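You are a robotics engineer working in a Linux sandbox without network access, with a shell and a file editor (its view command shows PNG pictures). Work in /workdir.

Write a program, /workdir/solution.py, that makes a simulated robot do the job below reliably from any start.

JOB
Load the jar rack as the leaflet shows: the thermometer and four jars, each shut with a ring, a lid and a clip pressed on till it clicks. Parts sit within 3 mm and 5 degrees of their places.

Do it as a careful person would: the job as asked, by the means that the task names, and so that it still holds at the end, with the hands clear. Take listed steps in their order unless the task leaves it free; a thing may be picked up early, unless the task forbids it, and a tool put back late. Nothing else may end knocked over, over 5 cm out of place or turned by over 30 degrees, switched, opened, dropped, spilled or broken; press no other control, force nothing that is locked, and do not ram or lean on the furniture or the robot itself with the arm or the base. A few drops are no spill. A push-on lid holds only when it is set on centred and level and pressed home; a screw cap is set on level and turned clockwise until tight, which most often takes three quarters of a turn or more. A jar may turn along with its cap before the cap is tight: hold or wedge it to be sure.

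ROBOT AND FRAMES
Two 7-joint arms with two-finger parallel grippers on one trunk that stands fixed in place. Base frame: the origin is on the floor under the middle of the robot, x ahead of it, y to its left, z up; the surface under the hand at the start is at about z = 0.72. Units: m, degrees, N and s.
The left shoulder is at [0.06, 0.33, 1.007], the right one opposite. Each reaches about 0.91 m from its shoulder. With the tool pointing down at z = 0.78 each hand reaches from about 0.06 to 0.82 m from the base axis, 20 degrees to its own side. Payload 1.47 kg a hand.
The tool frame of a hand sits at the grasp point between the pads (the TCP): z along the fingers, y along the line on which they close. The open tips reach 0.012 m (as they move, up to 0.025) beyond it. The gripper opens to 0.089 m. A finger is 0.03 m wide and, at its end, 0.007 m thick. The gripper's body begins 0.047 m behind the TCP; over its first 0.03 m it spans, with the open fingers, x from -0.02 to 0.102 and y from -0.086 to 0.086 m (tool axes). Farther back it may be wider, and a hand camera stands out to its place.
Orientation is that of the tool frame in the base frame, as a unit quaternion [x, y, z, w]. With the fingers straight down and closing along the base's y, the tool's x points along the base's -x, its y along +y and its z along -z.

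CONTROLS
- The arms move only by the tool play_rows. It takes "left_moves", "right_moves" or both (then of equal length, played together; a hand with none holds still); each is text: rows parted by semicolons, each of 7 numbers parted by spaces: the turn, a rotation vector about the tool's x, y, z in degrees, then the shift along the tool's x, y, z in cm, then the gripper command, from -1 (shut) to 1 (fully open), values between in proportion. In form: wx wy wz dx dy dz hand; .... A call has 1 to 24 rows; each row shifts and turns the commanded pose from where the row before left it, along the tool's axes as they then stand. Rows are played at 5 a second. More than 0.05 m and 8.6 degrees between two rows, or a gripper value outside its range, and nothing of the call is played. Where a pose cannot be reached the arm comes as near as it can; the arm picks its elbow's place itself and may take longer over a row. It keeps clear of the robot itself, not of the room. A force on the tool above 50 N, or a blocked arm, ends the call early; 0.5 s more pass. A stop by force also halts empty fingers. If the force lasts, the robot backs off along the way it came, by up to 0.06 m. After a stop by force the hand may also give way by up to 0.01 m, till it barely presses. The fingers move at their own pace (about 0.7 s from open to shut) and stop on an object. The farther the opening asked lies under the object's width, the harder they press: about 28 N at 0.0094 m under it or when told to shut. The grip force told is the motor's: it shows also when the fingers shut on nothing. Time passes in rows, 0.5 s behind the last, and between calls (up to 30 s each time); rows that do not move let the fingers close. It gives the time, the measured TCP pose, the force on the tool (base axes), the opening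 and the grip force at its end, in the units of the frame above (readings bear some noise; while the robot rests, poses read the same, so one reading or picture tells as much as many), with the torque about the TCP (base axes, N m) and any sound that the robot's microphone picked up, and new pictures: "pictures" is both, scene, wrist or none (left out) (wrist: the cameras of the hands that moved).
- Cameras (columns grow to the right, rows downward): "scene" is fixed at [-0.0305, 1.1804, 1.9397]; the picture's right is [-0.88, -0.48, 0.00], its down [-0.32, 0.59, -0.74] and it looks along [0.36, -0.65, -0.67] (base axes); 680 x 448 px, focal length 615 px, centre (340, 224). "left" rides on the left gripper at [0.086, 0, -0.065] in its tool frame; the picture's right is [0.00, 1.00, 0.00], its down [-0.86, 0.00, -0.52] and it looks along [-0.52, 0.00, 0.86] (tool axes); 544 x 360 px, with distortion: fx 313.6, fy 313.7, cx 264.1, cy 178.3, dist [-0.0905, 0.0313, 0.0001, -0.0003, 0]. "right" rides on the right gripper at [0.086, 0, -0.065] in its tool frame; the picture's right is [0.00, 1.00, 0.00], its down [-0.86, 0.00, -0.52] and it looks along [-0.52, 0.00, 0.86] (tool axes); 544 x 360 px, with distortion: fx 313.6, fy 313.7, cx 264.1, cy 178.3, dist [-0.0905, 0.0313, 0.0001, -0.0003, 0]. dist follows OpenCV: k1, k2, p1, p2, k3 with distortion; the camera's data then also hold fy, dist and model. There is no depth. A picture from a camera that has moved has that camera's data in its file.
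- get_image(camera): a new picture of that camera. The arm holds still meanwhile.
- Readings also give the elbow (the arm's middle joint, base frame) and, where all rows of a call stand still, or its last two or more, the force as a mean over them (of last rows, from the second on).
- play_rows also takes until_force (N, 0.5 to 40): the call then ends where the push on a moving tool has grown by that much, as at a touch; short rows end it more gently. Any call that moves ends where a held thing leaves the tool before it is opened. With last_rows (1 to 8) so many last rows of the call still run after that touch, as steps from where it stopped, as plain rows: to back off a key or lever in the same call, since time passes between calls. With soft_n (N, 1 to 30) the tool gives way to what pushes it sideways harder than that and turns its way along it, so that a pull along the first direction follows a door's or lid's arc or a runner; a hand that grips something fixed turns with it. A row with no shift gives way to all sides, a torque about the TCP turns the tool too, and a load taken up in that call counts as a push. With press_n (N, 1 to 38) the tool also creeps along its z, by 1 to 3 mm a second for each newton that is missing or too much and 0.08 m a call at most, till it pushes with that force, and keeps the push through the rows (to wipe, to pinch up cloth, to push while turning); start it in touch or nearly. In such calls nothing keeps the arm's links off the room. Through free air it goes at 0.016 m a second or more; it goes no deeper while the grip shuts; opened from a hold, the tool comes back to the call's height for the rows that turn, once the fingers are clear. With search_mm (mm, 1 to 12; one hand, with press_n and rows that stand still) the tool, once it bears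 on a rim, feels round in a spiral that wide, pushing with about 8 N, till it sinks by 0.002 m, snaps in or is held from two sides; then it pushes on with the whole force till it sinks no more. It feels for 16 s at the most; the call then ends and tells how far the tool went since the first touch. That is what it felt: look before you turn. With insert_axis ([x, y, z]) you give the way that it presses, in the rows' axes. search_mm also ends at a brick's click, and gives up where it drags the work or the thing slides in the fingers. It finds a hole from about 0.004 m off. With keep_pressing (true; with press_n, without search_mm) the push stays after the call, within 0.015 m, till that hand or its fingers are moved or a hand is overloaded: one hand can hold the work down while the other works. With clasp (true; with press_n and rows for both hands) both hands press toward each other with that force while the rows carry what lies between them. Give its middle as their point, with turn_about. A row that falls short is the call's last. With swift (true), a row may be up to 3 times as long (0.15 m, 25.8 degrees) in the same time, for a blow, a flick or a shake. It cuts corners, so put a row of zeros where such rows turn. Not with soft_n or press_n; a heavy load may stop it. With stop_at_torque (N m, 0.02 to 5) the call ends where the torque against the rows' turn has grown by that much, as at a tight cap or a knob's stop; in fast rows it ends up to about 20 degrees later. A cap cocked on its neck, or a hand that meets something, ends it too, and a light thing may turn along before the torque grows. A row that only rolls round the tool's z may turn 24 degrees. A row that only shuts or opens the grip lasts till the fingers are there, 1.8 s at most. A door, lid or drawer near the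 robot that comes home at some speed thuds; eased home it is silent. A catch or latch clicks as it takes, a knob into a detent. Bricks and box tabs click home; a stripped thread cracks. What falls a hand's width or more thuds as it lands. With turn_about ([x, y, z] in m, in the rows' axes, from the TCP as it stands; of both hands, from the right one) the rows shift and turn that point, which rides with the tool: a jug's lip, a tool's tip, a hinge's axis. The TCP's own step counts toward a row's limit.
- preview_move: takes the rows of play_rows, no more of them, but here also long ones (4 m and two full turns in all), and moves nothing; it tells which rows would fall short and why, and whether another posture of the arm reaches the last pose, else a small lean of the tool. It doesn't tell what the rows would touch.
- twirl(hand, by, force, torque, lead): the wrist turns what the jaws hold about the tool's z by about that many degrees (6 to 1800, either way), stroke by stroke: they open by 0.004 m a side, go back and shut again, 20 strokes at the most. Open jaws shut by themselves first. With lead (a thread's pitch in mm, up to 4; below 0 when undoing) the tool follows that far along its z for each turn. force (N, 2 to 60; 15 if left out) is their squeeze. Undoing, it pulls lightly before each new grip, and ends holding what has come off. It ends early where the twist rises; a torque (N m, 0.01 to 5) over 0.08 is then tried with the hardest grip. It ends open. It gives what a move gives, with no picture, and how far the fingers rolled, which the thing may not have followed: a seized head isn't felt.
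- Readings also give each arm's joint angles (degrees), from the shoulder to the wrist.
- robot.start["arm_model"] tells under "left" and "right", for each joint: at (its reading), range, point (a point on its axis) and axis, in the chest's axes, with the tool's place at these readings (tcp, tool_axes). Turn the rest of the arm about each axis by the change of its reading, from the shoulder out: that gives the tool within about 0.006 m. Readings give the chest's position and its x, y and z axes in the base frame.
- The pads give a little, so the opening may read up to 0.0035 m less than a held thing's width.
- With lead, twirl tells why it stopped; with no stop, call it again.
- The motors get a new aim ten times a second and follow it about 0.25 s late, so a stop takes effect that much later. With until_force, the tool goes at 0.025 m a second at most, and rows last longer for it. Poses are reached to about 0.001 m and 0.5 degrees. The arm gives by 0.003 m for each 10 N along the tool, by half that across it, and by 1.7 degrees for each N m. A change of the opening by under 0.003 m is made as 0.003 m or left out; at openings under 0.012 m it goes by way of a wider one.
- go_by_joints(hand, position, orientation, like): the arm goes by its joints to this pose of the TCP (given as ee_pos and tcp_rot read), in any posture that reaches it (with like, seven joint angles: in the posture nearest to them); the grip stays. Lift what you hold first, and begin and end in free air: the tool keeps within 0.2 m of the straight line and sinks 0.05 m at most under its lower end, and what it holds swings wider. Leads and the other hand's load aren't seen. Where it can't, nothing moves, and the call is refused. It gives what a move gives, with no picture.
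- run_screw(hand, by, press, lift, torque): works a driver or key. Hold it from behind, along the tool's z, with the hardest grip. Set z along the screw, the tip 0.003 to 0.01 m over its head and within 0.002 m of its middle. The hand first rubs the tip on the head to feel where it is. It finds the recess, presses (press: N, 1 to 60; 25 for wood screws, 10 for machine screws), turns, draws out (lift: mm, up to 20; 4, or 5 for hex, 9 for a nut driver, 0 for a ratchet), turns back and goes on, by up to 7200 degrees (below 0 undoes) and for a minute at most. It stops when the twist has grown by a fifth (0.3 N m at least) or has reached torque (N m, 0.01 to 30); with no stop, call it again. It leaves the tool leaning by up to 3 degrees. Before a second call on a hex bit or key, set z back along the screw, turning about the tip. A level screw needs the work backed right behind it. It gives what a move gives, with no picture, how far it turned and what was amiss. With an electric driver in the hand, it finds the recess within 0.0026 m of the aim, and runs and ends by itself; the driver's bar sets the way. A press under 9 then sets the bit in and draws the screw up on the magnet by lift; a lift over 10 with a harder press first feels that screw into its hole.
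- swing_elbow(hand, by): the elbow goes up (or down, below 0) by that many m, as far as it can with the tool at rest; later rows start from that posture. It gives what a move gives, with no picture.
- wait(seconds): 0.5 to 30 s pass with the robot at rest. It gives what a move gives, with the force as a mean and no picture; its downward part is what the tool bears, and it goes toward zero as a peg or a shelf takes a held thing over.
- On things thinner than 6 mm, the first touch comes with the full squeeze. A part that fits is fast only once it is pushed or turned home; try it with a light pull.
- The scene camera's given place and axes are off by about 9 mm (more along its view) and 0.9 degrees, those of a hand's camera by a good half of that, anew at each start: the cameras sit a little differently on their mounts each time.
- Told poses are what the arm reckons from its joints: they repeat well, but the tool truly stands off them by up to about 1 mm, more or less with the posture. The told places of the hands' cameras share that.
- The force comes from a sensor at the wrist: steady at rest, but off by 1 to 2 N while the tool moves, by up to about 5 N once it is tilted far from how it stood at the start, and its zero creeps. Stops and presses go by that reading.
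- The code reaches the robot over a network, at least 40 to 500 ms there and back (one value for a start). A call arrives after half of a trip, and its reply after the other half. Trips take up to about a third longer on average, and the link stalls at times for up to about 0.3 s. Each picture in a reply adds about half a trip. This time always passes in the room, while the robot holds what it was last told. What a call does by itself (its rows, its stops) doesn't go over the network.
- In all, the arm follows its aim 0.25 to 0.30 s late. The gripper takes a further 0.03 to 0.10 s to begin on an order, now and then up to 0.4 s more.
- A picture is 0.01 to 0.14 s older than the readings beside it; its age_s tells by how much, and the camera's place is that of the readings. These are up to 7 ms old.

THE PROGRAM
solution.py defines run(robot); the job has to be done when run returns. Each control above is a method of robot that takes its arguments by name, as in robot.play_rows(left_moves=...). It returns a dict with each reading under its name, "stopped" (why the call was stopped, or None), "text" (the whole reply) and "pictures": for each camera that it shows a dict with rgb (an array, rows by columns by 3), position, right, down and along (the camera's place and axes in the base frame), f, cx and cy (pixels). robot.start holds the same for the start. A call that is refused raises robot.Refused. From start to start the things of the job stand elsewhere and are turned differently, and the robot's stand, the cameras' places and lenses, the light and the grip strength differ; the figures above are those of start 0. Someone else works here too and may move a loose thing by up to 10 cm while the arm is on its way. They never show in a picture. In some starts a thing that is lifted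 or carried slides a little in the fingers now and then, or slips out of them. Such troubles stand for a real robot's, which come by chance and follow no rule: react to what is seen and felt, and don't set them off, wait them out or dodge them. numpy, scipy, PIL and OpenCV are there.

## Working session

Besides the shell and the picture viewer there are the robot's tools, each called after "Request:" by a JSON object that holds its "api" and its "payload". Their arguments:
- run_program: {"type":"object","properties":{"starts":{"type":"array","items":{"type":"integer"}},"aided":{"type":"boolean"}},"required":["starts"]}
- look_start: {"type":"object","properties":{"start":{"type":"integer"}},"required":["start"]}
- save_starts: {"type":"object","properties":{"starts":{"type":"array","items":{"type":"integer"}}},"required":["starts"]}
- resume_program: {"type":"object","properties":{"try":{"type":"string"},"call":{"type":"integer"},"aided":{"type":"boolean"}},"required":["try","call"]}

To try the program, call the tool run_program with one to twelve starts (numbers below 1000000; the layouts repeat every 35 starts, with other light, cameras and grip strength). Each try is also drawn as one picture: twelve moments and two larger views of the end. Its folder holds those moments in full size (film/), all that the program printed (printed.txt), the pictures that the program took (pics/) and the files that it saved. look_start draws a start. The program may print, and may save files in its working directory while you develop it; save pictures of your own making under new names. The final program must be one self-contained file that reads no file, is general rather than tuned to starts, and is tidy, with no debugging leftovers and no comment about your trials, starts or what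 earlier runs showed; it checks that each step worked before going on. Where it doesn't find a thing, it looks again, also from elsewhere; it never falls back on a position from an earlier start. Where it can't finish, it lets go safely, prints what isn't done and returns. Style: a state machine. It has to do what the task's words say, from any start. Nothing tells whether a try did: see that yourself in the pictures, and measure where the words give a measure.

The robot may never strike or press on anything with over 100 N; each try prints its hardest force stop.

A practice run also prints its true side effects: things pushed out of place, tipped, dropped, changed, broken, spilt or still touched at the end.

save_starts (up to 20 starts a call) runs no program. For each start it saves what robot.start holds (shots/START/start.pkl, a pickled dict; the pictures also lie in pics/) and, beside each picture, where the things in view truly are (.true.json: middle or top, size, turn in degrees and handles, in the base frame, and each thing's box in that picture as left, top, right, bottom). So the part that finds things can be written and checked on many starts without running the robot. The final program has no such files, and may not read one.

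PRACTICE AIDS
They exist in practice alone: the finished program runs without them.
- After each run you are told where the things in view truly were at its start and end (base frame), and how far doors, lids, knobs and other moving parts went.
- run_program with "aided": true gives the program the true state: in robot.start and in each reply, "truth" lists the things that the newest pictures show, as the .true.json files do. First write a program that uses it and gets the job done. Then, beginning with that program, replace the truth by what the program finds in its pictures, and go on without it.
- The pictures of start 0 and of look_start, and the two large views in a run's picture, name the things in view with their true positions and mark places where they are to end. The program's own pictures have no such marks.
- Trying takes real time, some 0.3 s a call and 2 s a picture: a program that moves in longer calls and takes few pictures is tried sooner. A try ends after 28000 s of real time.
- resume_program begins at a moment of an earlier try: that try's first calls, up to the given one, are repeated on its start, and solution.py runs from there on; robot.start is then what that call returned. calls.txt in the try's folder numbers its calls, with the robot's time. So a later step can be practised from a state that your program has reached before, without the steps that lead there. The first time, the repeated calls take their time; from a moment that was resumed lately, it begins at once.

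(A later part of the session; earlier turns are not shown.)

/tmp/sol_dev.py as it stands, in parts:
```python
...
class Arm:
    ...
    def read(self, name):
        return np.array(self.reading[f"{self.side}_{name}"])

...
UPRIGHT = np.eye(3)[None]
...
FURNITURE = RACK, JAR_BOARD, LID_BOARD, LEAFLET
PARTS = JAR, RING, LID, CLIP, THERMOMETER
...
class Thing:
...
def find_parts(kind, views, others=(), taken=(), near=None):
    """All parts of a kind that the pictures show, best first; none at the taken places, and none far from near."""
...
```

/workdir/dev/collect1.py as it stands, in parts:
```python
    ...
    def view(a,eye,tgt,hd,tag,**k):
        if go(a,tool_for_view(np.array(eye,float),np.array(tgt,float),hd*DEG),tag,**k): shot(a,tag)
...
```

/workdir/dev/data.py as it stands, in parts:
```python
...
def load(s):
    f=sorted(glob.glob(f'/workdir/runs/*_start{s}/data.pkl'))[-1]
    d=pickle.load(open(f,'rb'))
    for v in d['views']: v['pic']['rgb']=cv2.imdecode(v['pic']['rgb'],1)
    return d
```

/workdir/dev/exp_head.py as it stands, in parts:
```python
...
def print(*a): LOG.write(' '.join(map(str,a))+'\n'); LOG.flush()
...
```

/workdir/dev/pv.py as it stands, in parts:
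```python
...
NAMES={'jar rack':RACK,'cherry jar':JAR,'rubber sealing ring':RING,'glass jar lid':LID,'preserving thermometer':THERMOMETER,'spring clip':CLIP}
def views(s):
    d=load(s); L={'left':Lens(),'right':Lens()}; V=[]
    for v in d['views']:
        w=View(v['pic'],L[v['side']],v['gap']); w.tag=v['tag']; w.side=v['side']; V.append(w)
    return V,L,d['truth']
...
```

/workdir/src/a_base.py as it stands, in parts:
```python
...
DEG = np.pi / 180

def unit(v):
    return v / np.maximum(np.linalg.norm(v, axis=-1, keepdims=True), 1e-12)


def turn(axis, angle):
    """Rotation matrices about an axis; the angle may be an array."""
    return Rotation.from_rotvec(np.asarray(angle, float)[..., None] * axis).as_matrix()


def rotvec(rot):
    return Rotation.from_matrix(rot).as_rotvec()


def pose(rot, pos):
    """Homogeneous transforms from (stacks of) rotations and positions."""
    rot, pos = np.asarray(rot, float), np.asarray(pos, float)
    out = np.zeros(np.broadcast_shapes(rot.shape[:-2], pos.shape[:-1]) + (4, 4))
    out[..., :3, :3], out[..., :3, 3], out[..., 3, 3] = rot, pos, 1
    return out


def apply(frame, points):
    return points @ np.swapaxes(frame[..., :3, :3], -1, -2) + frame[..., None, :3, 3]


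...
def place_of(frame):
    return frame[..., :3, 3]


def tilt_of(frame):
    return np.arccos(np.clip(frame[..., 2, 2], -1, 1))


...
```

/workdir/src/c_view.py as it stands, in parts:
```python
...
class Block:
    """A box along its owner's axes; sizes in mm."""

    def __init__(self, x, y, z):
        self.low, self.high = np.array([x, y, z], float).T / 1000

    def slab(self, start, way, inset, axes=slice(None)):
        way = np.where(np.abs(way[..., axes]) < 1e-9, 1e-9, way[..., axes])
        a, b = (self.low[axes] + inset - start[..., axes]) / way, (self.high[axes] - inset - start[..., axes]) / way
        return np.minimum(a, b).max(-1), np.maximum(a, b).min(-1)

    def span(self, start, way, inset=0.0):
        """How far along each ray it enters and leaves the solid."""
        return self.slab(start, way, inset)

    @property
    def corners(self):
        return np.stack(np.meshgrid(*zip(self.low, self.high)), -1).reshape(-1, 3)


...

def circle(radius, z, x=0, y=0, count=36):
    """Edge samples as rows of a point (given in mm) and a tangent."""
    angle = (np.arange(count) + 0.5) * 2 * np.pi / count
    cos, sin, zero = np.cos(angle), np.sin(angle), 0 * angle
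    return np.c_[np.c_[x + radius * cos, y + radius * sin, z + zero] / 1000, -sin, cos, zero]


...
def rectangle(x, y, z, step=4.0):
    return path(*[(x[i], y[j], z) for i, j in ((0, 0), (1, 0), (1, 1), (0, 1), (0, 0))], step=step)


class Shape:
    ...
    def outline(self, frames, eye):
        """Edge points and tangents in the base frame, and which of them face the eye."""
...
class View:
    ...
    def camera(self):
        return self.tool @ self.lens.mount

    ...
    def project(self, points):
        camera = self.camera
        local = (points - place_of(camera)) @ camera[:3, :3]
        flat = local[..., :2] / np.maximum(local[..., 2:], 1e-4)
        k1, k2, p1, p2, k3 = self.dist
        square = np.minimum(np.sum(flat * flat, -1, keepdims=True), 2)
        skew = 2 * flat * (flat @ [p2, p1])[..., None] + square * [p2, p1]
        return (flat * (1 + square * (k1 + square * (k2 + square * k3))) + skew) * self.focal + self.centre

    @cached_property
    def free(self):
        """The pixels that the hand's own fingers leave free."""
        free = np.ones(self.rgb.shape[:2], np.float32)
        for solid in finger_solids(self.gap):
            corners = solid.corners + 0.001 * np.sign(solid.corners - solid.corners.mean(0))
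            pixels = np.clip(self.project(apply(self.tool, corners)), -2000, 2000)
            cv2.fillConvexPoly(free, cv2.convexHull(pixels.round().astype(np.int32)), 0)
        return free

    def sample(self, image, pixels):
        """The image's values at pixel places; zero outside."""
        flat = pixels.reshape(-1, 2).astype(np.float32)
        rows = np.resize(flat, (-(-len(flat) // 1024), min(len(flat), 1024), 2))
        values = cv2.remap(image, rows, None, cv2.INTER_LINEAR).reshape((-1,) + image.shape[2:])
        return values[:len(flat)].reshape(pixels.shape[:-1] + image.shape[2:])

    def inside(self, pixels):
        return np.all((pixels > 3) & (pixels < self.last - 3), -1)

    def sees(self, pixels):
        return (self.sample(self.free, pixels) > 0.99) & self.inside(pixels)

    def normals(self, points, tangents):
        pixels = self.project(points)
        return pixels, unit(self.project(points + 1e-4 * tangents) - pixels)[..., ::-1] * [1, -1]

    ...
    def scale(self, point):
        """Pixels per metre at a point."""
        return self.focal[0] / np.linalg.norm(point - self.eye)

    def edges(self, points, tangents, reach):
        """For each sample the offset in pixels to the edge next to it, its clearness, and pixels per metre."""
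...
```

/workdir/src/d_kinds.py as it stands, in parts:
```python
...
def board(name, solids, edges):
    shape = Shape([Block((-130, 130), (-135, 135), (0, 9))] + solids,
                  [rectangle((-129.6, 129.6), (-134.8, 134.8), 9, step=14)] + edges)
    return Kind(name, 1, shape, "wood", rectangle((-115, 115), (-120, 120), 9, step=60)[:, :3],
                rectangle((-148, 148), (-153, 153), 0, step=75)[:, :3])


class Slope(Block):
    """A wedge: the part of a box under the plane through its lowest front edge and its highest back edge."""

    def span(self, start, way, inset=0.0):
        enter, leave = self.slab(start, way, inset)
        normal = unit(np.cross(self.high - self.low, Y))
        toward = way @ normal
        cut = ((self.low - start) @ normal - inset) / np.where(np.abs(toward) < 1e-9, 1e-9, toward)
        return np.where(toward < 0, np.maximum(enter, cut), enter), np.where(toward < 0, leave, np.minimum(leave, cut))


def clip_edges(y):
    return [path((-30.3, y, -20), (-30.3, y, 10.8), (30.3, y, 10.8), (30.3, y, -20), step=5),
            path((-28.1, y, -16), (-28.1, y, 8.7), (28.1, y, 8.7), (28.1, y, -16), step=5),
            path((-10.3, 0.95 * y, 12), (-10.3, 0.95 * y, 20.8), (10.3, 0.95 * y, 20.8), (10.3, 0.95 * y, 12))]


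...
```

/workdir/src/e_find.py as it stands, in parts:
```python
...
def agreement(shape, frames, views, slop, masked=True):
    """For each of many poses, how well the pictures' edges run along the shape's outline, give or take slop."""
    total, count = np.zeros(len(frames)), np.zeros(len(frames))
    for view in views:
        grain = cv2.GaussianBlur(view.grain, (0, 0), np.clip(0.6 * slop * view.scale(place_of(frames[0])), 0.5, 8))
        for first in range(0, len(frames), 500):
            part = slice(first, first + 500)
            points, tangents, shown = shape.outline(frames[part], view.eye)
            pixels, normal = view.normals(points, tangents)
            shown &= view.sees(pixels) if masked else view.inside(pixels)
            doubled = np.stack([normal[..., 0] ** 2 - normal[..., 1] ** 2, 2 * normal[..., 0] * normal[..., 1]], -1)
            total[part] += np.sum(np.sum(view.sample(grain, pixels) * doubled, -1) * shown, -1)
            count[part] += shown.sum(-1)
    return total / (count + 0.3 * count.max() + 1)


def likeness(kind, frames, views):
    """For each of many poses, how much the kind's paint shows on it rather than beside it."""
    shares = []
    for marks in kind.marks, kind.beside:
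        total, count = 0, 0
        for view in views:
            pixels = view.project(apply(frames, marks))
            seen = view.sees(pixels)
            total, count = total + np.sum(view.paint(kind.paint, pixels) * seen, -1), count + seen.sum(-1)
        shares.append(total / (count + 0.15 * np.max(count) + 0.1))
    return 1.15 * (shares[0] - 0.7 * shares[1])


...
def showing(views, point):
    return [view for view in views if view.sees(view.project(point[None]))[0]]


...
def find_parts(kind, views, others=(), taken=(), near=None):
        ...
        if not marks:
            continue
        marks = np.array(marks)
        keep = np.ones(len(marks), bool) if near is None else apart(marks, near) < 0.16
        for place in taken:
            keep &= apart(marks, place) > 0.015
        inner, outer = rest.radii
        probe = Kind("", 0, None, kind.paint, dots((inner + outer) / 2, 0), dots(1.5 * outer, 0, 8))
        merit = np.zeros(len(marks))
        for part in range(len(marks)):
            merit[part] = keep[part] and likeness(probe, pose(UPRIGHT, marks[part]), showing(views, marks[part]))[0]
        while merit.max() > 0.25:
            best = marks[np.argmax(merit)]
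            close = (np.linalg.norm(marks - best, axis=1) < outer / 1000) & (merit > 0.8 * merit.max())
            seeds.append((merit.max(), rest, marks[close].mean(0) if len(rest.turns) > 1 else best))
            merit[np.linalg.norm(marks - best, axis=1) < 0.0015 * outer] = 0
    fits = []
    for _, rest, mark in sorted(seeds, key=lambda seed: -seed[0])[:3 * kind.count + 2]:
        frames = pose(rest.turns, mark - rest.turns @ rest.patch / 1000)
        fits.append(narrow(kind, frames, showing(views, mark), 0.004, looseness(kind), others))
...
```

```bash
cd /workdir; cat dev/data.py dev/pv.py dev/t1.py dev/off.py
```

```text
import pickle,glob,cv2,numpy as np
def load(s):
    f=sorted(glob.glob(f'/workdir/runs/*_start{s}/data.pkl'))[-1]
    d=pickle.load(open(f,'rb'))
    for v in d['views']: v['pic']['rgb']=cv2.imdecode(v['pic']['rgb'],1)
    return d
# perception test helpers
import sys,os,time; sys.path.insert(0,'/workdir/dev')
os.environ['OPENBLAS_NUM_THREADS']='1'
from off import *; build(['a_base.py','b_arm.py','c_view.py','d_kinds.py','e_find.py']+[p for p in ('f_plan.py',) if os.path.exists('/workdir/src/'+p)]); from sol_dev import *
from data import load; from sheet import sheet
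np.set_printoptions(precision=1,suppress=True,linewidth=170); cv2.setNumThreads(1)
ALL=(35,36,42,47,55,60,59,65,43,46,52,53,57,66,39)
NAMES={'jar rack':RACK,'cherry jar':JAR,'rubber sealing ring':RING,'glass jar lid':LID,'preserving thermometer':THERMOMETER,'spring clip':CLIP}
def views(s):
    d=load(s); L={'left':Lens(),'right':Lens()}; V=[]
    for v in d['views']:
        w=View(v['pic'],L[v['side']],v['gap']); w.tag=v['tag']; w.side=v['side']; V.append(w)
    return V,L,d['truth']
def draw(v,things,k=2,box=None):
    im=cv2.resize((255*(v.rgb[...,::-1]/255.)**.8).astype(np.uint8),None,fx=k,fy=k,interpolation=cv2.INTER_CUBIC)
    for t in things:
        P,T,sh=t.kind.shape.outline(t.frame,v.eye)
        for p in (v.project(P[sh])+.5)*k-.5:
            if np.abs(p).max()<5000: cv2.circle(im,tuple((p*16).round().astype(int)),14,(0,255,0),-1,cv2.LINE_AA,4)
        p=(v.project(t.place[None])[0]*k)
        if np.abs(p).max()<5000: cv2.putText(im,'%.2f'%t.score,tuple(p.astype(int)),0,.45,(255,0,255),1)
    return im
def crop(v,things,c,half,size=300):
    k=size/2/(half*v.scale(c)); im=draw(v,things,k); u=(v.project(c[None])[0]+.5)*k
    return cv2.getRectSubPix(im,(size,size),(float(u[0]),float(u[1])))
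def rmout():
    if os.path.exists('/workdir/out/a.png'): os.remove('/workdir/out/a.png')
from pv import *
ref=pickle.load(open('cal_m4.pkl','rb')); rmout(); ims=[]
for s in map(int,sys.argv[1:]):
    V,L,T=views(s); t0=time.time(); rk=[t for t in T if 'rack' in t['name']][0]
    for side in L:
        H=[v for v in V if v.side==side]; learn_table(L[side],[v for v in H if v.tag=='high'])
        F=[v for i,v in enumerate(H) if v.tag=='fingers' or H[min(i+1,len(H)-1)].tag=='fingers']; find_mount(L[side],F); L[side].F=F
    t1=time.time(); H=[v for v in V if v.tag=='high']; things=[]
    for k in FURNITURE: things.append(find_furniture(k,H))
    t2=time.time()
    for i,side in enumerate(L):
        calibrate(L[side],L[side].F,[v for v in V if v.side==side and v.tag in('high','rack')],things[:3])
        m=L[side].mount; c=np.r_[(place_of(m)-place_of(CAMERA_MOUNT))*1000,rotvec(m[:3,:3]@CAMERA_MOUNT[:3,:3].T)/DEG*10]
        print(s,side,c,'vs ref',c-ref[s][6*i:6*i+6]*[1,1,1,10,10,10],'rack',(things[0].place-rk['centre'])[:2]*1000,'%.1f'%((rotvec(things[0].frame[:3,:3])[2]/DEG-rk['yaw']+45)%90-45))
    things=[settle(t.kind,t.frame,H,FLAT*looseness(t.kind)) for t in things]
    print('   ',[(t.kind.name,(t.place[:2]*1000).round().tolist(),round(rotvec(t.frame[:3,:3])[2]/DEG),round(float(t.score),2)) for t in things[1:]],'%.2f'%things[0].score,'time %.1f %.1f %.1f'%(t1-t0,t2-t1,time.time()-t2))
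    pickle.dump(({k:(l.mount,l.table) for k,l in L.items()},[t.frame for t in things]),open(f'/tmp/cal_{s}.pkl','wb'))
import pickle,numpy as np,sys,types
def build(parts):
    src=''.join(open(f'/workdir/src/{p}').read() for p in parts)
    open('/tmp/sol_dev.py','w').write(src); sys.path.insert(0,'/tmp')
class Stub:
    def __init__(s,n=0): s.start=pickle.load(open(f'/workdir/shots/{n}/start.pkl','rb'))
```

```bash
cd /workdir; python - <<'E'
import re
p='src/a_base.py'; s=open(p).read()
s=s.replace('''    return Rotation.from_rotvec(np.asarray(angle, float)[..., None] * axis).as_matrix()
''','''    vectors = np.asarray(angle, float)[..., None] * axis
    return Rotation.from_rotvec(vectors.reshape(-1, 3)).as_matrix().reshape(vectors.shape + (3,))
''')
s=s.replace('''    return Rotation.from_matrix(rot).as_rotvec()
''','''    return Rotation.from_matrix(rot.reshape(-1, 3, 3)).as_rotvec().reshape(rot.shape[:-1])
''')
open(p,'w').write(s)
E
cd dev; time python t1.py 35 42 60
```

```text
35 left [ 2.7  0.6  2.6 -1.3  7.3  0.3] vs ref [ 0.2 -0.  -0.4  0.1  0.  -0.3] rack [ 0.6 -0. ] -0.4
35 right [-1.9  1.9 -1.4 -0.3 -2.5 -3.7] vs ref [-0.1  0.1 -0.4  0.6 -0.7 -0.1] rack [-0.4  0.1] -0.5
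    [('jar board', [622.0, 280.0], 0, 0.65), ('lid board', [621.0, -260.0], 0, 0.76), ('leaflet', [786.0, 10.0], 0, 0.79)] 0.64 time 0.7 28.0 0.5
42 left [ 7.2  3.1 -7.6  1.   1.1  1.7] vs ref [ 0.5 -0.2  0.5  0.7 -1.  -1.5] rack [0.3 0.5] 0.4
42 right [-1.2 -1.2  3.9 -4.  -1.4  1. ] vs ref [ 0.4  0.1  0.5 -0.2 -1.2  0.7] rack [0.1 0.4] 0.3
    [('jar board', [677.0, -329.0], 180, 0.65), ('lid board', [678.0, 211.0], -180, 0.7), ('leaflet', [503.0, -39.0], 179, 0.75)] 0.60 time 0.7 29.0 0.5
60 left [-15.   -0.9  16.   -3.1  -0.7   1.2] vs ref [-0.7 -0.1  0.4 -0.7  1.   0.2] rack [ 1.1 -0.5] 0.3
60 right [  3.6  -2.7 -11.1  -1.9  -2.2   6.5] vs ref [-0.5  0.3  0.3  2.  -0.2  0.1] rack [-0.   0.9] 0.4
    [('jar board', [623.0, 430.0], 0, 0.74), ('lid board', [622.0, -110.0], 0, 0.68), ('leaflet', [792.0, 161.0], 0, 0.74)] 0.56 time 0.7 30.1 0.5
real	1m32.357s
user	1m31.772s
sys	0m0.484s
```

```bash
cd /workdir/dev; python -m cProfile -s cumtime t1.py 35 | head -45
```

```text
35 left [ 2.7  0.6  2.6 -1.3  7.3  0.3] vs ref [ 0.2 -0.  -0.4  0.1  0.  -0.3] rack [ 0.6 -0. ] -0.4
35 right [-1.9  1.9 -1.4 -0.3 -2.5 -3.7] vs ref [-0.1  0.1 -0.4  0.6 -0.7 -0.1] rack [-0.4  0.1] -0.5
    [('jar board', [622.0, 280.0], 0, 0.65), ('lid board', [621.0, -260.0], 0, 0.76), ('leaflet', [786.0, 10.0], 0, 0.79)] 0.64 time 0.7 28.3 0.6
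         1626817 function calls (1610161 primitive calls) in 30.368 seconds

   Ordered by: cumulative time

   ncalls  tottime  percall  cumtime  percall filename:lineno(function)
    402/1    0.004    0.000   30.369   30.369 {built-in method builtins.exec}
        1    0.001    0.001   30.369   30.369 t1.py:1(<module>)
        4    0.005    0.001   28.317    7.079 sol_dev.py:707(find_furniture)
       23    0.025    0.001   27.161    1.181 sol_dev.py:681(narrow)
      142    0.182    0.001   26.178    0.184 sol_dev.py:607(agreement)
     1868    0.186    0.000   18.141    0.010 sol_dev.py:295(outline)
     2204    2.206    0.001   17.665    0.008 sol_dev.py:253(hidden)
     9624    5.033    0.001   12.563    0.001 sol_dev.py:243(span)
    84054   11.920    0.000   11.920    0.000 {method 'reduce' of 'numpy.ufunc' objects}
    45369    0.055    0.000    8.372    0.000 fromnumeric.py:2338(sum)
    45719    0.064    0.000    8.309    0.000 fromnumeric.py:69(_wrapreduction)
     9708    4.148    0.000    5.348    0.001 sol_dev.py:354(project)
     1868    0.378    0.000    5.293    0.003 sol_dev.py:386(normals)
    11712    1.574    0.000    3.819    0.000 sol_dev.py:222(slab)
     2088    0.003    0.000    2.891    0.001 sol_dev.py:227(span)
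      169    0.028    0.000    2.020    0.012 sol_dev.py:623(likeness)
     3792    0.026    0.000    1.374    0.000 sol_dev.py:383(sees)
    11940    0.010    0.000    1.251    0.000 {method 'max' of 'numpy.ndarray' objects}
    11940    0.006    0.000    1.241    0.000 _methods.py:41(_amax)
    11718    0.007    0.000    1.157    0.000 {method 'min' of 'numpy.ndarray' objects}
    11718    0.005    0.000    1.150    0.000 _methods.py:45(_amin)
      968    0.020    0.000    1.046    0.001 sol_dev.py:636(sightings)
      886    1.006    0.001    1.006    0.001 {GaussianBlur}
    10592    0.049    0.000    1.000    0.000 sol_dev.py:373(sample)
       57    0.003    0.000    0.994    0.017 __init__.py:1(<module>)
     3896    0.274    0.000    0.964    0.000 sol_dev.py:380(inside)
    10592    0.714    0.000    0.714    0.000 {remap}
     2546    0.155    0.000    0.705    0.000 sol_dev.py:19(unit)
       27    0.005    0.000    0.705    0.026 sol_dev.py:666(settle)
     4001    0.007    0.000    0.690    0.000 fromnumeric.py:2589(all)
     4040    0.008    0.000    0.684    0.000 fromnumeric.py:89(_wrapreduction_any_all)
     6316    0.094    0.000    0.622    0.000 _linalg.py:2623(norm)
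2008/1548    0.001    0.000    0.617    0.000 {built-in method builtins.max}
       46    0.000    0.000    0.615    0.013 sol_dev.py:695(<genexpr>)
      968    0.141    0.000    0.559    0.001 sol_dev.py:429(edges)
        2    0.000    0.000    0.542    0.271 sol_dev.py:787(find_mount)
        2    0.000    0.000    0.542    0.271 {built-in method builtins.sum}
```

```bash
cd /workdir; python - <<'E'
p='src/a_base.py'; s=open(p).read()
s=s.replace('''def unit(v):
    return v / np.maximum(np.linalg.norm(v, axis=-1, keepdims=True), 1e-12)
''','''def dot(a, b):
    return np.einsum("...i,...i", a, b)


def unit(v):
    return v / np.maximum(np.sqrt(dot(v, v)), 1e-12)[..., None]
''')
open(p,'w').write(s)
p='src/c_view.py'; s=open(p).read()
old=s[s.index('    def slab(self'):s.index('    @property\n    def corners')]
s=s.replace(old,'''    def slab(self, start, way, inset, axis):
        a = (self.low[axis] + inset - start[axis]) / way[axis]
        b = (self.high[axis] - inset - start[axis]) / way[axis]
        return np.minimum(a, b), np.maximum(a, b)

    def span(self, start, way, inset):
        """How far along each ray it enters and leaves the solid; rays are given as rows of x, y and z."""
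        enter, leave = zip(*[self.slab(start, way, inset, axis) for axis in range(3)])
        return np.max(enter, 0), np.min(leave, 0)

''')
old=s[s.index('    def span(self, start, way, inset=0.0):\n        off, flat'):s.index('def circle(')]
s=s.replace(old,'''    def span(self, start, way, inset):
        x, y, square = start[0] - self.middle[0], start[1] - self.middle[1], way[0] ** 2 + way[1] ** 2
        nearest = -(x * way[0] + y * way[1]) / square
        half = ((self.radius - inset) ** 2 - (x + nearest * way[0]) ** 2 - (y + nearest * way[1]) ** 2) / square
        half = np.sign(half) * np.sqrt(np.abs(half))
        enter, leave = self.slab(start, way, inset, 2)
        return np.maximum(enter, nearest - half), np.minimum(leave, nearest + half)


class Slope(Block):
    """A wedge: the part of a box under the plane through its lowest front edge and its highest back edge."""

    def span(self, start, way, inset):
        enter, leave = super().span(start, way, inset)
        normal = unit(np.cross(self.high - self.low, Y))
        toward = np.tensordot(normal, way, 1)
        cut = (self.low @ normal - np.tensordot(normal, start, 1) - inset) / toward
        return np.where(toward < 0, np.maximum(enter, cut), enter), np.where(toward < 0, leave, np.minimum(leave, cut))


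def first_hit(solids, points, goal, inset):
    """The share of the way from each point to the goal at which a solid is met (inf: none)."""
    start, way = (np.moveaxis(rays, -1, 0).copy() for rays in np.broadcast_arrays(points, goal - points))
    way[np.abs(way) < 1e-9] = 1e-9
    hit = np.full(start.shape[1:], np.inf)
    for solid in solids:
        enter, leave = solid.span(start, way, inset)
        hit = np.where(np.minimum(leave, 1) > np.maximum(enter, 0), np.minimum(hit, enter), hit)
    return hit


def hidden(solids, points, eye):
    return first_hit(solids, points, eye, 0.0004) < np.inf


''')
old=s[s.index('        local = (points - place_of(camera))'):s.index('    @cached_property\n    def free')]
s=s.replace(old,'''        x, y, z = np.tensordot(camera[:3, :3].T, points - place_of(camera), (1, -1))
        x, y = x / np.maximum(z, 1e-4), y / np.maximum(z, 1e-4)
        k1, k2, p1, p2, k3 = self.dist
        square = np.minimum(x * x + y * y, 2)
        gain = 1 + square * (k1 + square * (k2 + square * k3)) + 2 * (p2 * x + p1 * y)
        return np.stack([(x * gain + p2 * square) * self.focal[0] + self.centre[0],
                         (y * gain + p1 * square) * self.focal[1] + self.centre[1]], -1)

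''')
s=s.replace('''        return np.all((pixels > 3) & (pixels < self.last - 3), -1)
''','''        x, y = np.moveaxis(pixels, -1, 0)
        return (x > 3) & (y > 3) & (x < self.last[0] - 3) & (y < self.last[1] - 3)
''')
open(p,'w').write(s)
p='src/d_kinds.py'; s=open(p).read()
old=s[s.index('class Slope('):s.index('def clip_edges')]
s=s.replace(old,'')
s=s.replace('''                  [rectangle((-129.6, 129.6), (-134.8, 134.8), 9, step=14)] + edges)''','''                  [rectangle((-129.6, 129.6), (-134.8, 134.8), 9, step=14)] + edges, screens=solids[:1])''')
open(p,'w').write(s)
p='src/e_find.py'; s=open(p).read()
old=s[s.index('    for view in views:\n        grain = cv2'):s.index('    return total / (count + 0.3')]
s=s.replace(old,'''    for view in views:
        if not view.inside(view.project(apply(frames[::1 + len(frames) // 8], shape.edges[:, :3]))).any():
            continue
        grain = cv2.GaussianBlur(view.grain, (0, 0), np.clip(0.6 * slop * view.scale(place_of(frames[0])), 0.5, 8))
        for first in range(0, len(frames), 160):
            part = slice(first, first + 160)
            points, tangents, shown = shape.outline(frames[part], view.eye)
            pixels, normal = view.normals(points, tangents)
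            shown &= view.sees(pixels) if masked else view.inside(pixels)
            doubled = np.stack([normal[..., 0] ** 2 - normal[..., 1] ** 2, 2 * normal[..., 0] * normal[..., 1]], -1)
            total[part] += np.sum(dot(view.sample(grain, pixels), doubled) * shown, -1)
            count[part] += shown.sum(-1)
''')
open(p,'w').write(s)
E
cd dev;  python -m cProfile -s tottime t1.py 35 | head -24
```

```text
35 left [ 2.7  0.6  2.6 -1.3  7.3  0.3] vs ref [ 0.2 -0.  -0.4  0.1  0.  -0.3] rack [ 0.6 -0. ] -0.4
35 right [-1.9  1.9 -1.4 -0.3 -2.5 -3.7] vs ref [-0.1  0.1 -0.4  0.6 -0.7 -0.1] rack [-0.4  0.1] -0.5
    [('jar board', [622.0, 280.0], 0, 0.65), ('lid board', [621.0, -260.0], 0, 0.76), ('leaflet', [786.0, 10.0], 0, 0.79)] 0.64 time 0.5 7.9 0.5
         2159134 function calls (2142475 primitive calls) in 9.606 seconds

   Ordered by: internal time

   ncalls  tottime  percall  cumtime  percall filename:lineno(function)
    12232    1.242    0.000    1.823    0.000 sol_dev.py:375(project)
      886    0.999    0.001    0.999    0.001 {GaussianBlur}
     6144    0.769    0.000    0.937    0.000 sol_dev.py:248(span)
    12128    0.716    0.000    0.716    0.000 {remap}
     3050    0.661    0.000    1.903    0.001 sol_dev.py:268(first_hit)
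     6318    0.496    0.000    0.508    0.000 sol_dev.py:45(apply)
    19488    0.480    0.000    0.480    0.000 {method 'reduce' of 'numpy.ufunc' objects}
     5138    0.377    0.000    0.377    0.000 {built-in method numpy._core._multiarray_umath.c_einsum}
     2714    0.343    0.000    1.961    0.001 sol_dev.py:409(normals)
    12232    0.333    0.000    0.409    0.000 numeric.py:1002(tensordot)
     9528    0.227    0.000    0.227    0.000 sol_dev.py:226(slab)
     3392    0.193    0.000    0.388    0.000 sol_dev.py:23(unit)
     2714    0.192    0.000    2.402    0.001 sol_dev.py:316(outline)
    16147    0.167    0.000    0.178    0.000 shape_base.py:380(stack)
     5574    0.162    0.000    0.222    0.000 sol_dev.py:402(inside)
      968    0.146    0.000    0.625    0.001 sol_dev.py:452(edges)
```

```bash
cd /workdir/dev; (python t1.py 35 36 42 47 55 60 59 65 > /tmp/a1.txt 2>&1 & sleep 2; python t1.py 43 46 52 53 57 66 39 > /tmp/a2.txt 2>&1; wait); cat /tmp/a1.txt /tmp/a2.txt; python - <<'E'
from data import load
d=load(43)
for t in d['truth']: print({k:v for k,v in t.items() if k!='box'})
print([(v['side'],v['tag']) for v in d['views']])
E
```

```text
35 left [ 2.7  0.6  2.6 -1.3  7.3  0.3] vs ref [ 0.2 -0.  -0.4  0.1  0.  -0.3] rack [ 0.6 -0. ] -0.4
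35 right [-1.9  1.9 -1.4 -0.3 -2.5 -3.7] vs ref [-0.1  0.1 -0.4  0.6 -0.7 -0.1] rack [-0.4  0.1] -0.5
    [('jar board', [622.0, 280.0], 0, 0.65), ('lid board', [621.0, -260.0], 0, 0.76), ('leaflet', [786.0, 10.0], 0, 0.79)] 0.64 time 0.5 8.0 0.4
36 left [ 7.7  1.  -1.1 -3.   3.  -0.9] vs ref [ 0.6 -0.1 -0.3 -0.  -0.7 -0.7] rack [-0.4 -0. ] 0.3
36 right [ 1.6  1.8 -2.9 -1.  -0.9 -2.5] vs ref [ 0.2  0.  -1.4  4.2  0.9 -2.2] rack [-2.3  1.5] 0.4
    [('jar board', [621.0, 330.0], 0, 0.68), ('lid board', [621.0, -209.0], 1, 0.61), ('leaflet', [785.0, 60.0], 0, 0.65)] 0.59 time 0.4 7.9 0.5
42 left [ 7.2  3.1 -7.6  1.   1.1  1.7] vs ref [ 0.5 -0.2  0.5  0.7 -1.  -1.5] rack [0.3 0.5] 0.4
42 right [-1.2 -1.2  3.9 -4.  -1.4  1. ] vs ref [ 0.4  0.1  0.5 -0.2 -1.2  0.7] rack [0.1 0.4] 0.3
    [('jar board', [677.0, -329.0], 180, 0.65), ('lid board', [678.0, 211.0], -180, 0.7), ('leaflet', [503.0, -39.0], 179, 0.75)] 0.60 time 0.4 7.9 0.4
47 left [-6.4 -1.5  3.3  2.9 -1.7  0.7] vs ref [ 0.2 -0.1 -0.4 -0.1  0.2 -0.5] rack [ 0.4 -0.5] 0.3
47 right [-5.1 -2.4  4.2  1.9 -3.4 -2.9] vs ref [ 0.2  0.1 -0.4  1.  -0.8 -0.2] rack [-0.5 -0.3] 0.3
    [('jar board', [622.0, 280.0], 0, 0.73), ('lid board', [621.0, -260.0], 0, 0.72), ('leaflet', [794.0, 15.0], -2, 0.76)] 0.51 time 0.4 8.1 0.5
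55 left [ 1.6  0.3 -2.2 -0.1 -2.9 -0.8] vs ref [ 0.5 -0.1  0.5  0.1 -1.4 -0.8] rack [-1. -0.] 0.2
55 right [-4.3  0.3 10.3  4.7 -1.7 -3. ] vs ref [ 3.   0.   0.9 -2.9 -2.1  4.2] rack [2.1 0.6] 0.4
    [('jar board', [621.0, 330.0], 0, 0.65), ('lid board', [625.0, -210.0], 0, 0.65), ('leaflet', [781.0, 65.0], -3, 0.6)] 0.49 time 0.4 8.2 0.5
60 left [-15.   -0.9  16.   -3.1  -0.7   1.2] vs ref [-0.7 -0.1  0.4 -0.7  1.   0.2] rack [ 1.1 -0.5] 0.3
60 right [  3.6  -2.7 -11.1  -1.9  -2.2   6.5] vs ref [-0.5  0.3  0.3  2.  -0.2  0.1] rack [-0.   0.9] 0.4
    [('jar board', [623.0, 430.0], 0, 0.74), ('lid board', [622.0, -110.0], 0, 0.68), ('leaflet', [792.0, 161.0], 0, 0.74)] 0.56 time 0.5 8.0 0.5
59 left [ 0.3 -2.   3.1 -3.5  1.  -2.7] vs ref [-0.5  0.1 -0.2 -1.1  0.1  1.4] rack [-0.4 -0.1] 0.3
59 right [-5.8 -0.1  8.  -2.5 -2.7  6.2] vs ref [-0.3  0.1 -0.3 -0.1  0.9  0.3] rack [ 0.9 -0.3] 0.3
    [('jar board', [672.0, -333.0], 180, 0.66), ('lid board', [679.0, 210.0], 180, 0.67), ('leaflet', [505.0, -75.0], 179, 0.77)] 0.56 time 0.4 9.2 0.5
65 left [  1.4  -1.  -14.4  -0.5  -2.3  -2.6] vs ref [ 0.7 -0.1  1.3  1.4 -3.1 -1.7] rack [0.  1.3] -0.2
65 right [ 1.9 -2.4 -4.2  7.8 -1.4 -6.6] vs ref [ 0.3 -0.1 -0.3 -0.2  0.2 -0.2] rack [ 0.4 -0.2] -0.4
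    [('jar board', [678.0, -329.0], 180, 0.65), ('lid board', [678.0, 212.0], -180, 0.69), ('leaflet', [506.0, -73.0], -178, 0.79)] 0.58 time 0.5 8.7 0.5
43 left [ 2.3 -5.9  4.9 -1.7  1.7 -2.7] vs ref [-0.  -0.   0.3 -0.4 -0.4 -0.2] rack [-0.4 -0.1] 0.4
43 right [-1.1  2.  -7.6 -2.5 -2.9  2.8] vs ref [-0.   0.2  0.3  0.2 -0.4  0.8] rack [-0.5  0.6] 0.3
    [('jar board', [622.0, 330.0], 0, 0.74), ('lid board', [621.0, -210.0], 0, 0.77), ('leaflet', [786.0, 60.0], 0, 0.83)] 0.55 time 0.4 7.5 0.5
46 left [1.8 1.3 1.5 0.3 0.5 3.1] vs ref [-0.   0.1 -0.4 -0.6  0.2  1.4] rack [0.1 1. ] -0.5
46 right [-1.  -2.7  0.2  1.5 -0.1 -1.3] vs ref [-0.2 -0.4 -0.1 -1.5 -0.7 -1.3] rack [ 0.1 -1.1] -0.2
    [('jar board', [672.0, 380.0], 0, 0.63), ('lid board', [671.0, -160.0], 0, 0.67), ('leaflet', [841.0, -4.0], 2, 0.82)] 0.59 time 0.4 7.0 0.4
52 left [ 4.  -1.3 -1.1 -2.6  1.2 -0.9] vs ref [ 0.1 -0.  -0.2 -0.2 -0.4  0.2] rack [ 0.6 -0.1] 0.4
52 right [ 2.4 -0.4 -4.5  3.1 -3.1  1.7] vs ref [-0.   0.  -0.1 -0.1  0.4  0.4] rack [ 1.2 -0.2] 0.5
    [('jar board', [672.0, 380.0], 0, 0.71), ('lid board', [672.0, -160.0], 0, 0.66), ('leaflet', [841.0, 68.0], 2, 0.76)] 0.51 time 0.4 7.0 0.4
53 left [-3.7  0.2  2.7 -2.2 -1.9 -0.7] vs ref [ 0.4  0.  -0.2 -0.3 -0.5  0. ] rack [-0.2 -0.5] -0.3
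53 right [-1.6 -0.3  4.6  0.1 -7.3  5.7] vs ref [ 0.3  0.1 -0.   0.8 -0.4 -0.2] rack [-0.1  0.5] -0.1
    [('jar board', [622.0, 280.0], 0, 0.73), ('lid board', [622.0, -260.0], 0, 0.73), ('leaflet', [788.0, -44.0], -2, 0.76)] 0.57 time 0.4 7.7 0.5
57 left [-4.5  0.4  2.5 -7.6  1.6 -2.8] vs ref [ 0.5 -0.1  0.1  0.1 -0.8 -0.3] rack [0.7 1. ] -0.4
57 right [-1.   4.6 -9.1 -1.7 -4.1  5.7] vs ref [-0.5 -0.4  0.1 -2.8 -3.4  0.5] rack [-1.2 -1.1] -0.7
    [('jar board', [622.0, 231.0], 0, 0.63), ('lid board', [620.0, -311.0], 0, 0.58), ('leaflet', [779.0, -37.0], 3, 0.53)] 0.57 time 0.4 8.5 0.5
66 left [ 6.4  1.4  3.2  5.9 -1.   4.1] vs ref [-0.2 -0.1  0.3  0.  -0.3 -0.7] rack [0.2 0.1] 0.0
66 right [ 4.4  2.3  0.2  2.   4.7 -6. ] vs ref [-0.2  0.4  0.1  0.9  0.3  1.5] rack [0.4 2.1] 0.1
    [('jar board', [622.0, 329.0], 0, 0.65), ('lid board', [622.0, -209.0], 0, 0.72), ('leaflet', [787.0, 79.0], 0, 0.78)] 0.46 time 0.5 8.8 0.5
39 left [-2.5  1.8  2.4  0.2 -0.6  1.1] vs ref [ 0.3 -0.1  0.   0.2 -0.5 -0.8] rack [0.3 1.4] 0.0
39 right [-2.4  2.  -1.9 -5.1  2.3  4.7] vs ref [ 0.2  0.2 -0.1  0.1 -0.1  1. ] rack [0.4 1.9] -0.1
    [('jar board', [622.0, 231.0], 0, 0.73), ('lid board', [622.0, -309.0], 0, 0.77), ('leaflet', [786.0, -39.0], 0, 0.79)] 0.62 time 0.5 8.7 0.5
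{'name': 'jar rack', 'centre': [0.645, 0.074, 0.751], 'size': [0.194, 0.194, 0.062], 'yaw': -94.0, 'tilt': 0, 'foot_top_z': [0.72, 0.782]}
{'name': 'cherry jar', 'centre': [0.633, 0.439, 0.769], 'size': [0.054, 0.054, 0.08], 'yaw': -173.0, 'tilt': 0, 'foot_top_z': [0.729, 0.809]}
{'name': 'rubber sealing ring', 'centre': [0.537, 0.425, 0.74], 'size': [0.054, 0.054, 0.003], 'yaw': -90.0, 'tilt': 0, 'foot_top_z': [0.739, 0.742]}
{'name': 'glass jar lid', 'centre': [0.577, -0.122, 0.737], 'size': [0.054, 0.054, 0.016], 'yaw': -90.0, 'tilt': 0, 'foot_top_z': [0.729, 0.745]}
{'name': 'cherry jar', 'centre': [0.626, 0.298, 0.769], 'size': [0.054, 0.054, 0.08], 'yaw': -136.0, 'tilt': 0, 'foot_top_z': [0.729, 0.809]}
{'name': 'rubber sealing ring', 'centre': [0.537, 0.362, 0.74], 'size': [0.054, 0.054, 0.003], 'yaw': -90.0, 'tilt': 0, 'foot_top_z': [0.739, 0.742]}
{'name': 'glass jar lid', 'centre': [0.577, -0.207, 0.737], 'size': [0.054, 0.054, 0.016], 'yaw': -90.0, 'tilt': 0, 'foot_top_z': [0.729, 0.745]}
{'name': 'cherry jar', 'centre': [0.722, 0.437, 0.769], 'size': [0.054, 0.054, 0.08], 'yaw': -36.0, 'tilt': 0, 'foot_top_z': [0.729, 0.809]}
{'name': 'rubber sealing ring', 'centre': [0.537, 0.299, 0.74], 'size': [0.054, 0.054, 0.003], 'yaw': -90.0, 'tilt': 0, 'foot_top_z': [0.739, 0.742]}
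{'name': 'glass jar lid', 'centre': [0.667, -0.122, 0.737], 'size': [0.054, 0.054, 0.016], 'yaw': -90.0, 'tilt': 0, 'foot_top_z': [0.729, 0.745]}
{'name': 'cherry jar', 'centre': [0.812, 0.319, 0.745], 'size': [0.054, 0.054, 0.08], 'yaw': -79.0, 'tilt': 87, 'foot_top_z': [0.713, 0.778]}
{'name': 'rubber sealing ring', 'centre': [0.537, 0.236, 0.74], 'size': [0.054, 0.054, 0.003], 'yaw': -90.0, 'tilt': 0, 'foot_top_z': [0.739, 0.742]}
{'name': 'glass jar lid', 'centre': [0.658, -0.198, 0.737], 'size': [0.054, 0.054, 0.016], 'yaw': 5.0, 'tilt': 0, 'foot_top_z': [0.729, 0.745]}
{'name': 'preserving thermometer', 'centre': [0.692, 0.24, 0.798], 'size': [0.018, 0.018, 0.138], 'yaw': -90.0, 'tilt': 0, 'foot_top_z': [0.729, 0.867]}
{'name': 'spring clip', 'centre': [0.481, -0.29, 0.731], 'size': [0.061, 0.012, 0.042], 'yaw': -41.0, 'tilt': 90, 'foot_top_z': [0.72, 0.743]}
{'name': 'spring clip', 'centre': [0.764, -0.158, 0.741], 'size': [0.061, 0.012, 0.042], 'yaw': -178.0, 'tilt': 145, 'foot_top_z': [0.72, 0.761]}
[('left', 'high'), ('left', 'high'), ('left', 'high'), ('left', 'rack'), ('left', 'fingers'), ('left', 'rack'), ('left', 'rack'), ('left', 'low'), ('left', 'low'), ('left', 'low'), ('left', 'low'), ('right', 'high'), ('right', 'high'), ('right', 'high'), ('right', 'rack'), ('right', 'fingers'), ('right', 'rack'), ('right', 'rack'), ('right', 'low'), ('right', 'low'), ('right', 'low'), ('right', 'low'), ('right', 'low'), ('right', 'low'), ('right', 'low'), ('right', 'low'), ('right', 'low')]
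```

```bash
cd /workdir/dev; cat >> pv.py <<'E'
def calibrated(s):
    V,L,T=views(s); c,fr=pickle.load(open(f'/tmp/cal_{s}.pkl','rb'))
    for k,l in L.items(): l.mount,l.table=c[k]
    return V,[Thing(k,f) for k,f in zip(FURNITURE,fr)],T
def report(found,T,kind):
    tr=[t for t in T if NAMES[t['name']] is kind]; out=[]; used=set()
    for f in found:
        d=[np.linalg.norm(f.place-t['centre']) for t in tr]; i=int(np.argmin(d))
        if d[i]<.025: used.add(i); out.append('%.2f/%.1f/%d'%(f.score,d[i]*1000,round(tilt_of(f.frame)/DEG-tr[i]['tilt'])))
        else: out.append('%.2f@%d,%d,%d,t%d'%(f.score,*(f.place*1000),tilt_of(f.frame)/DEG))
    return ' '.join(out+['MISS%s t%d'%(tr[i]['centre'],tr[i]['tilt']) for i in range(len(tr)) if i not in used])
E
cat > t2.py <<'E'
from pv import *
kinds=[k for k in PARTS if k.name[0] in sys.argv[1]]
for s in map(int,sys.argv[2:]):
    V,F,T=calibrated(s); H=[v for v in V if v.tag=='high']; things=list(F); res={}
    for k in kinds:
        t0=time.time(); found=find_parts(k,H,things); things+=found[:k.count]; res[k.name]=[(f.frame,f.score) for f in found]
        print(s,k.name[:5],'%.0fs'%(time.time()-t0),report(found,T,k),flush=True)
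    pickle.dump(res,open(f'/tmp/parts_{s}_{sys.argv[1]}.pkl','wb'))
E
cat > par.sh <<'E'
#!/bin/bash
# par.sh script args : runs on both halves of the data sets
python "$@" 35 36 42 47 55 60 59 65 > /tmp/a1.txt 2>&1 & sleep 1.5; python "$@" 43 46 52 53 57 66 39 > /tmp/a2.txt 2>&1; wait; cat /tmp/a1.txt /tmp/a2.txt
E
chmod +x par.sh; ./par.sh t2.py jtrlc | sort -k2,2 -s
```

```text
                          ~~~~~~~~~~^^^^^^^^^^^^
                                 ~~~~~~~~~~~~~~~~~~~~~~~~~~~~~~~~~~~~~~~~~~~~~~~~~~~~~~~~~~~~~~~~~~~~~~~~^^^
                          ~~~~~~~~~~^^^^^^^^^^^^
                                 ~~~~~~~~~~~~~~~~~~~~~~~~~~~~~~~~~~~~~~~~~~~~~~~~~~~~~~~~~~~~~~~~~~~~~~~~^^^
  File "/tmp/sol_dev.py", line 776, in find_parts
  File "/tmp/sol_dev.py", line 776, in find_parts
  File "/workdir/dev/t2.py", line 6, in <module>
  File "/workdir/dev/t2.py", line 6, in <module>
Traceback (most recent call last):
Traceback (most recent call last):
IndexError: invalid index to scalar variable.
IndexError: invalid index to scalar variable.
```

```bash
cd /workdir; python - <<'E'
p='src/e_find.py'; s=open(p).read()
s=s.replace('''        total, count = 0, 0
        for view in views:
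            pixels = view.project(apply(frames, marks))''','''        total, count = np.zeros(len(frames)), np.zeros(len(frames))
        for view in views:
            pixels = view.project(apply(frames, marks))''')
s=s.replace("(count + 0.15 * np.max(count) + 0.1))","(count + 0.3 * len(marks)))")
s=s.replace('''        merit = np.zeros(len(marks))
        for part in range(len(marks)):
            merit[part] = keep[part] and likeness(probe, pose(UPRIGHT, marks[part]), showing(views, marks[part]))[0]
''','''        merit = keep * likeness(probe, pose(UPRIGHT, marks), views)
''')
open(p,'w').write(s)
E
cd dev; ./par.sh t2.py jtrlc | sort -k2,2 -s
```

```text
                          ~~~~~~~~~~^^^^^^^^^^^^
                ~~~~~~^^^^^^^^^^^^^^^^^^^^^^^^^^^^^^^^^^^^^^^^^^^^^^^^^^^^^^^^^^^^^^^^^^^^
                ~~~~~~^^^^^^^^^^^^^^^^^^^^^^^^^^^^^^^^^^^^^^^^^^
    ^^^^^^^^^^^^^^^^^^^^^^^^^^^^^
                          ~~~~~~~~~~^^^^^^^^^^^^
                ~~~~~~^^^^^^^^^^^^^^^^^^^^^^^^^^^^^^^^^^^^^^^^^^^^^^^^^^^^^^^^^^^^^^^^^^^^
                ~~~~~~^^^^^^^^^^^^^^^^^^^^^^^^^^^^^^^^^^^^^^^^^^
    ^^^^^^^^^^^^^^^^^^^^^^^^^^^^^
  File "/tmp/sol_dev.py", line 783, in find_parts
  File "/tmp/sol_dev.py", line 709, in narrow
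  File "/tmp/sol_dev.py", line 709, in <genexpr>
  File "/tmp/sol_dev.py", line 685, in settle
  File "/tmp/sol_dev.py", line 783, in find_parts
  File "/tmp/sol_dev.py", line 709, in narrow
  File "/tmp/sol_dev.py", line 709, in <genexpr>
  File "/tmp/sol_dev.py", line 685, in settle
  File "/workdir/dev/t2.py", line 6, in <module>
  File "/workdir/dev/t2.py", line 6, in <module>
Traceback (most recent call last):
Traceback (most recent call last):
43 clip 3s 0.67/1.6/-1 0.57@575,-346,738,t94 0.27@591,36,736,t73 MISS[0.764, -0.158, 0.741] t145
    t0=time.time(); found=find_parts(k,H,things); things+=found[:k.count]; res[k.name]=[(f.frame,f.score) for f in found]
    t0=time.time(); found=find_parts(k,H,things); things+=found[:k.count]; res[k.name]=[(f.frame,f.score) for f in found]
    fits.append(narrow(kind, frames, showing(views, mark), 0.004, looseness(kind), others))
    fits.append(narrow(kind, frames, showing(views, mark), 0.004, looseness(kind), others))
35 jar 2s 0.77/0.8/1 0.75/1.6/3 0.74/1.1/2 0.70/1.3/2
43 jar 2s 0.63/1.8/3 0.60/1.3/4 0.56/2.1/4 MISS[0.812, 0.319, 0.745] t87
46 jar 2s 0.71/2.9/3 0.69/2.2/1 0.56/1.9/3 0.35/2.6/-1
43 lid 2s 0.56/1.1/3 0.55/1.0/2 0.52/0.7/6 0.51/0.9/4
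    return max((settle(kind, frame, views, spread, others, axes) for frame in frames[:tries]), key=lambda t: t.score)
    return max((settle(kind, frame, views, spread, others, axes) for frame in frames[:tries]), key=lambda t: t.score)
    return max((settle(kind, frame, views, spread, others, axes) for frame in frames[:tries]), key=lambda t: t.score)
    return max((settle(kind, frame, views, spread, others, axes) for frame in frames[:tries]), key=lambda t: t.score)
ValueError: not enough values to unpack (expected 4, got 0)
ValueError: not enough values to unpack (expected 4, got 0)
    points, offsets, clear, slope = map(np.concatenate, zip(*seen))
    points, offsets, clear, slope = map(np.concatenate, zip(*seen))
43 ring 1s 0.85/2.0/1 0.85/1.7/1 0.80/0.8/0 0.79/1.3/1
43 therm 1s 0.55/1.3/1
```

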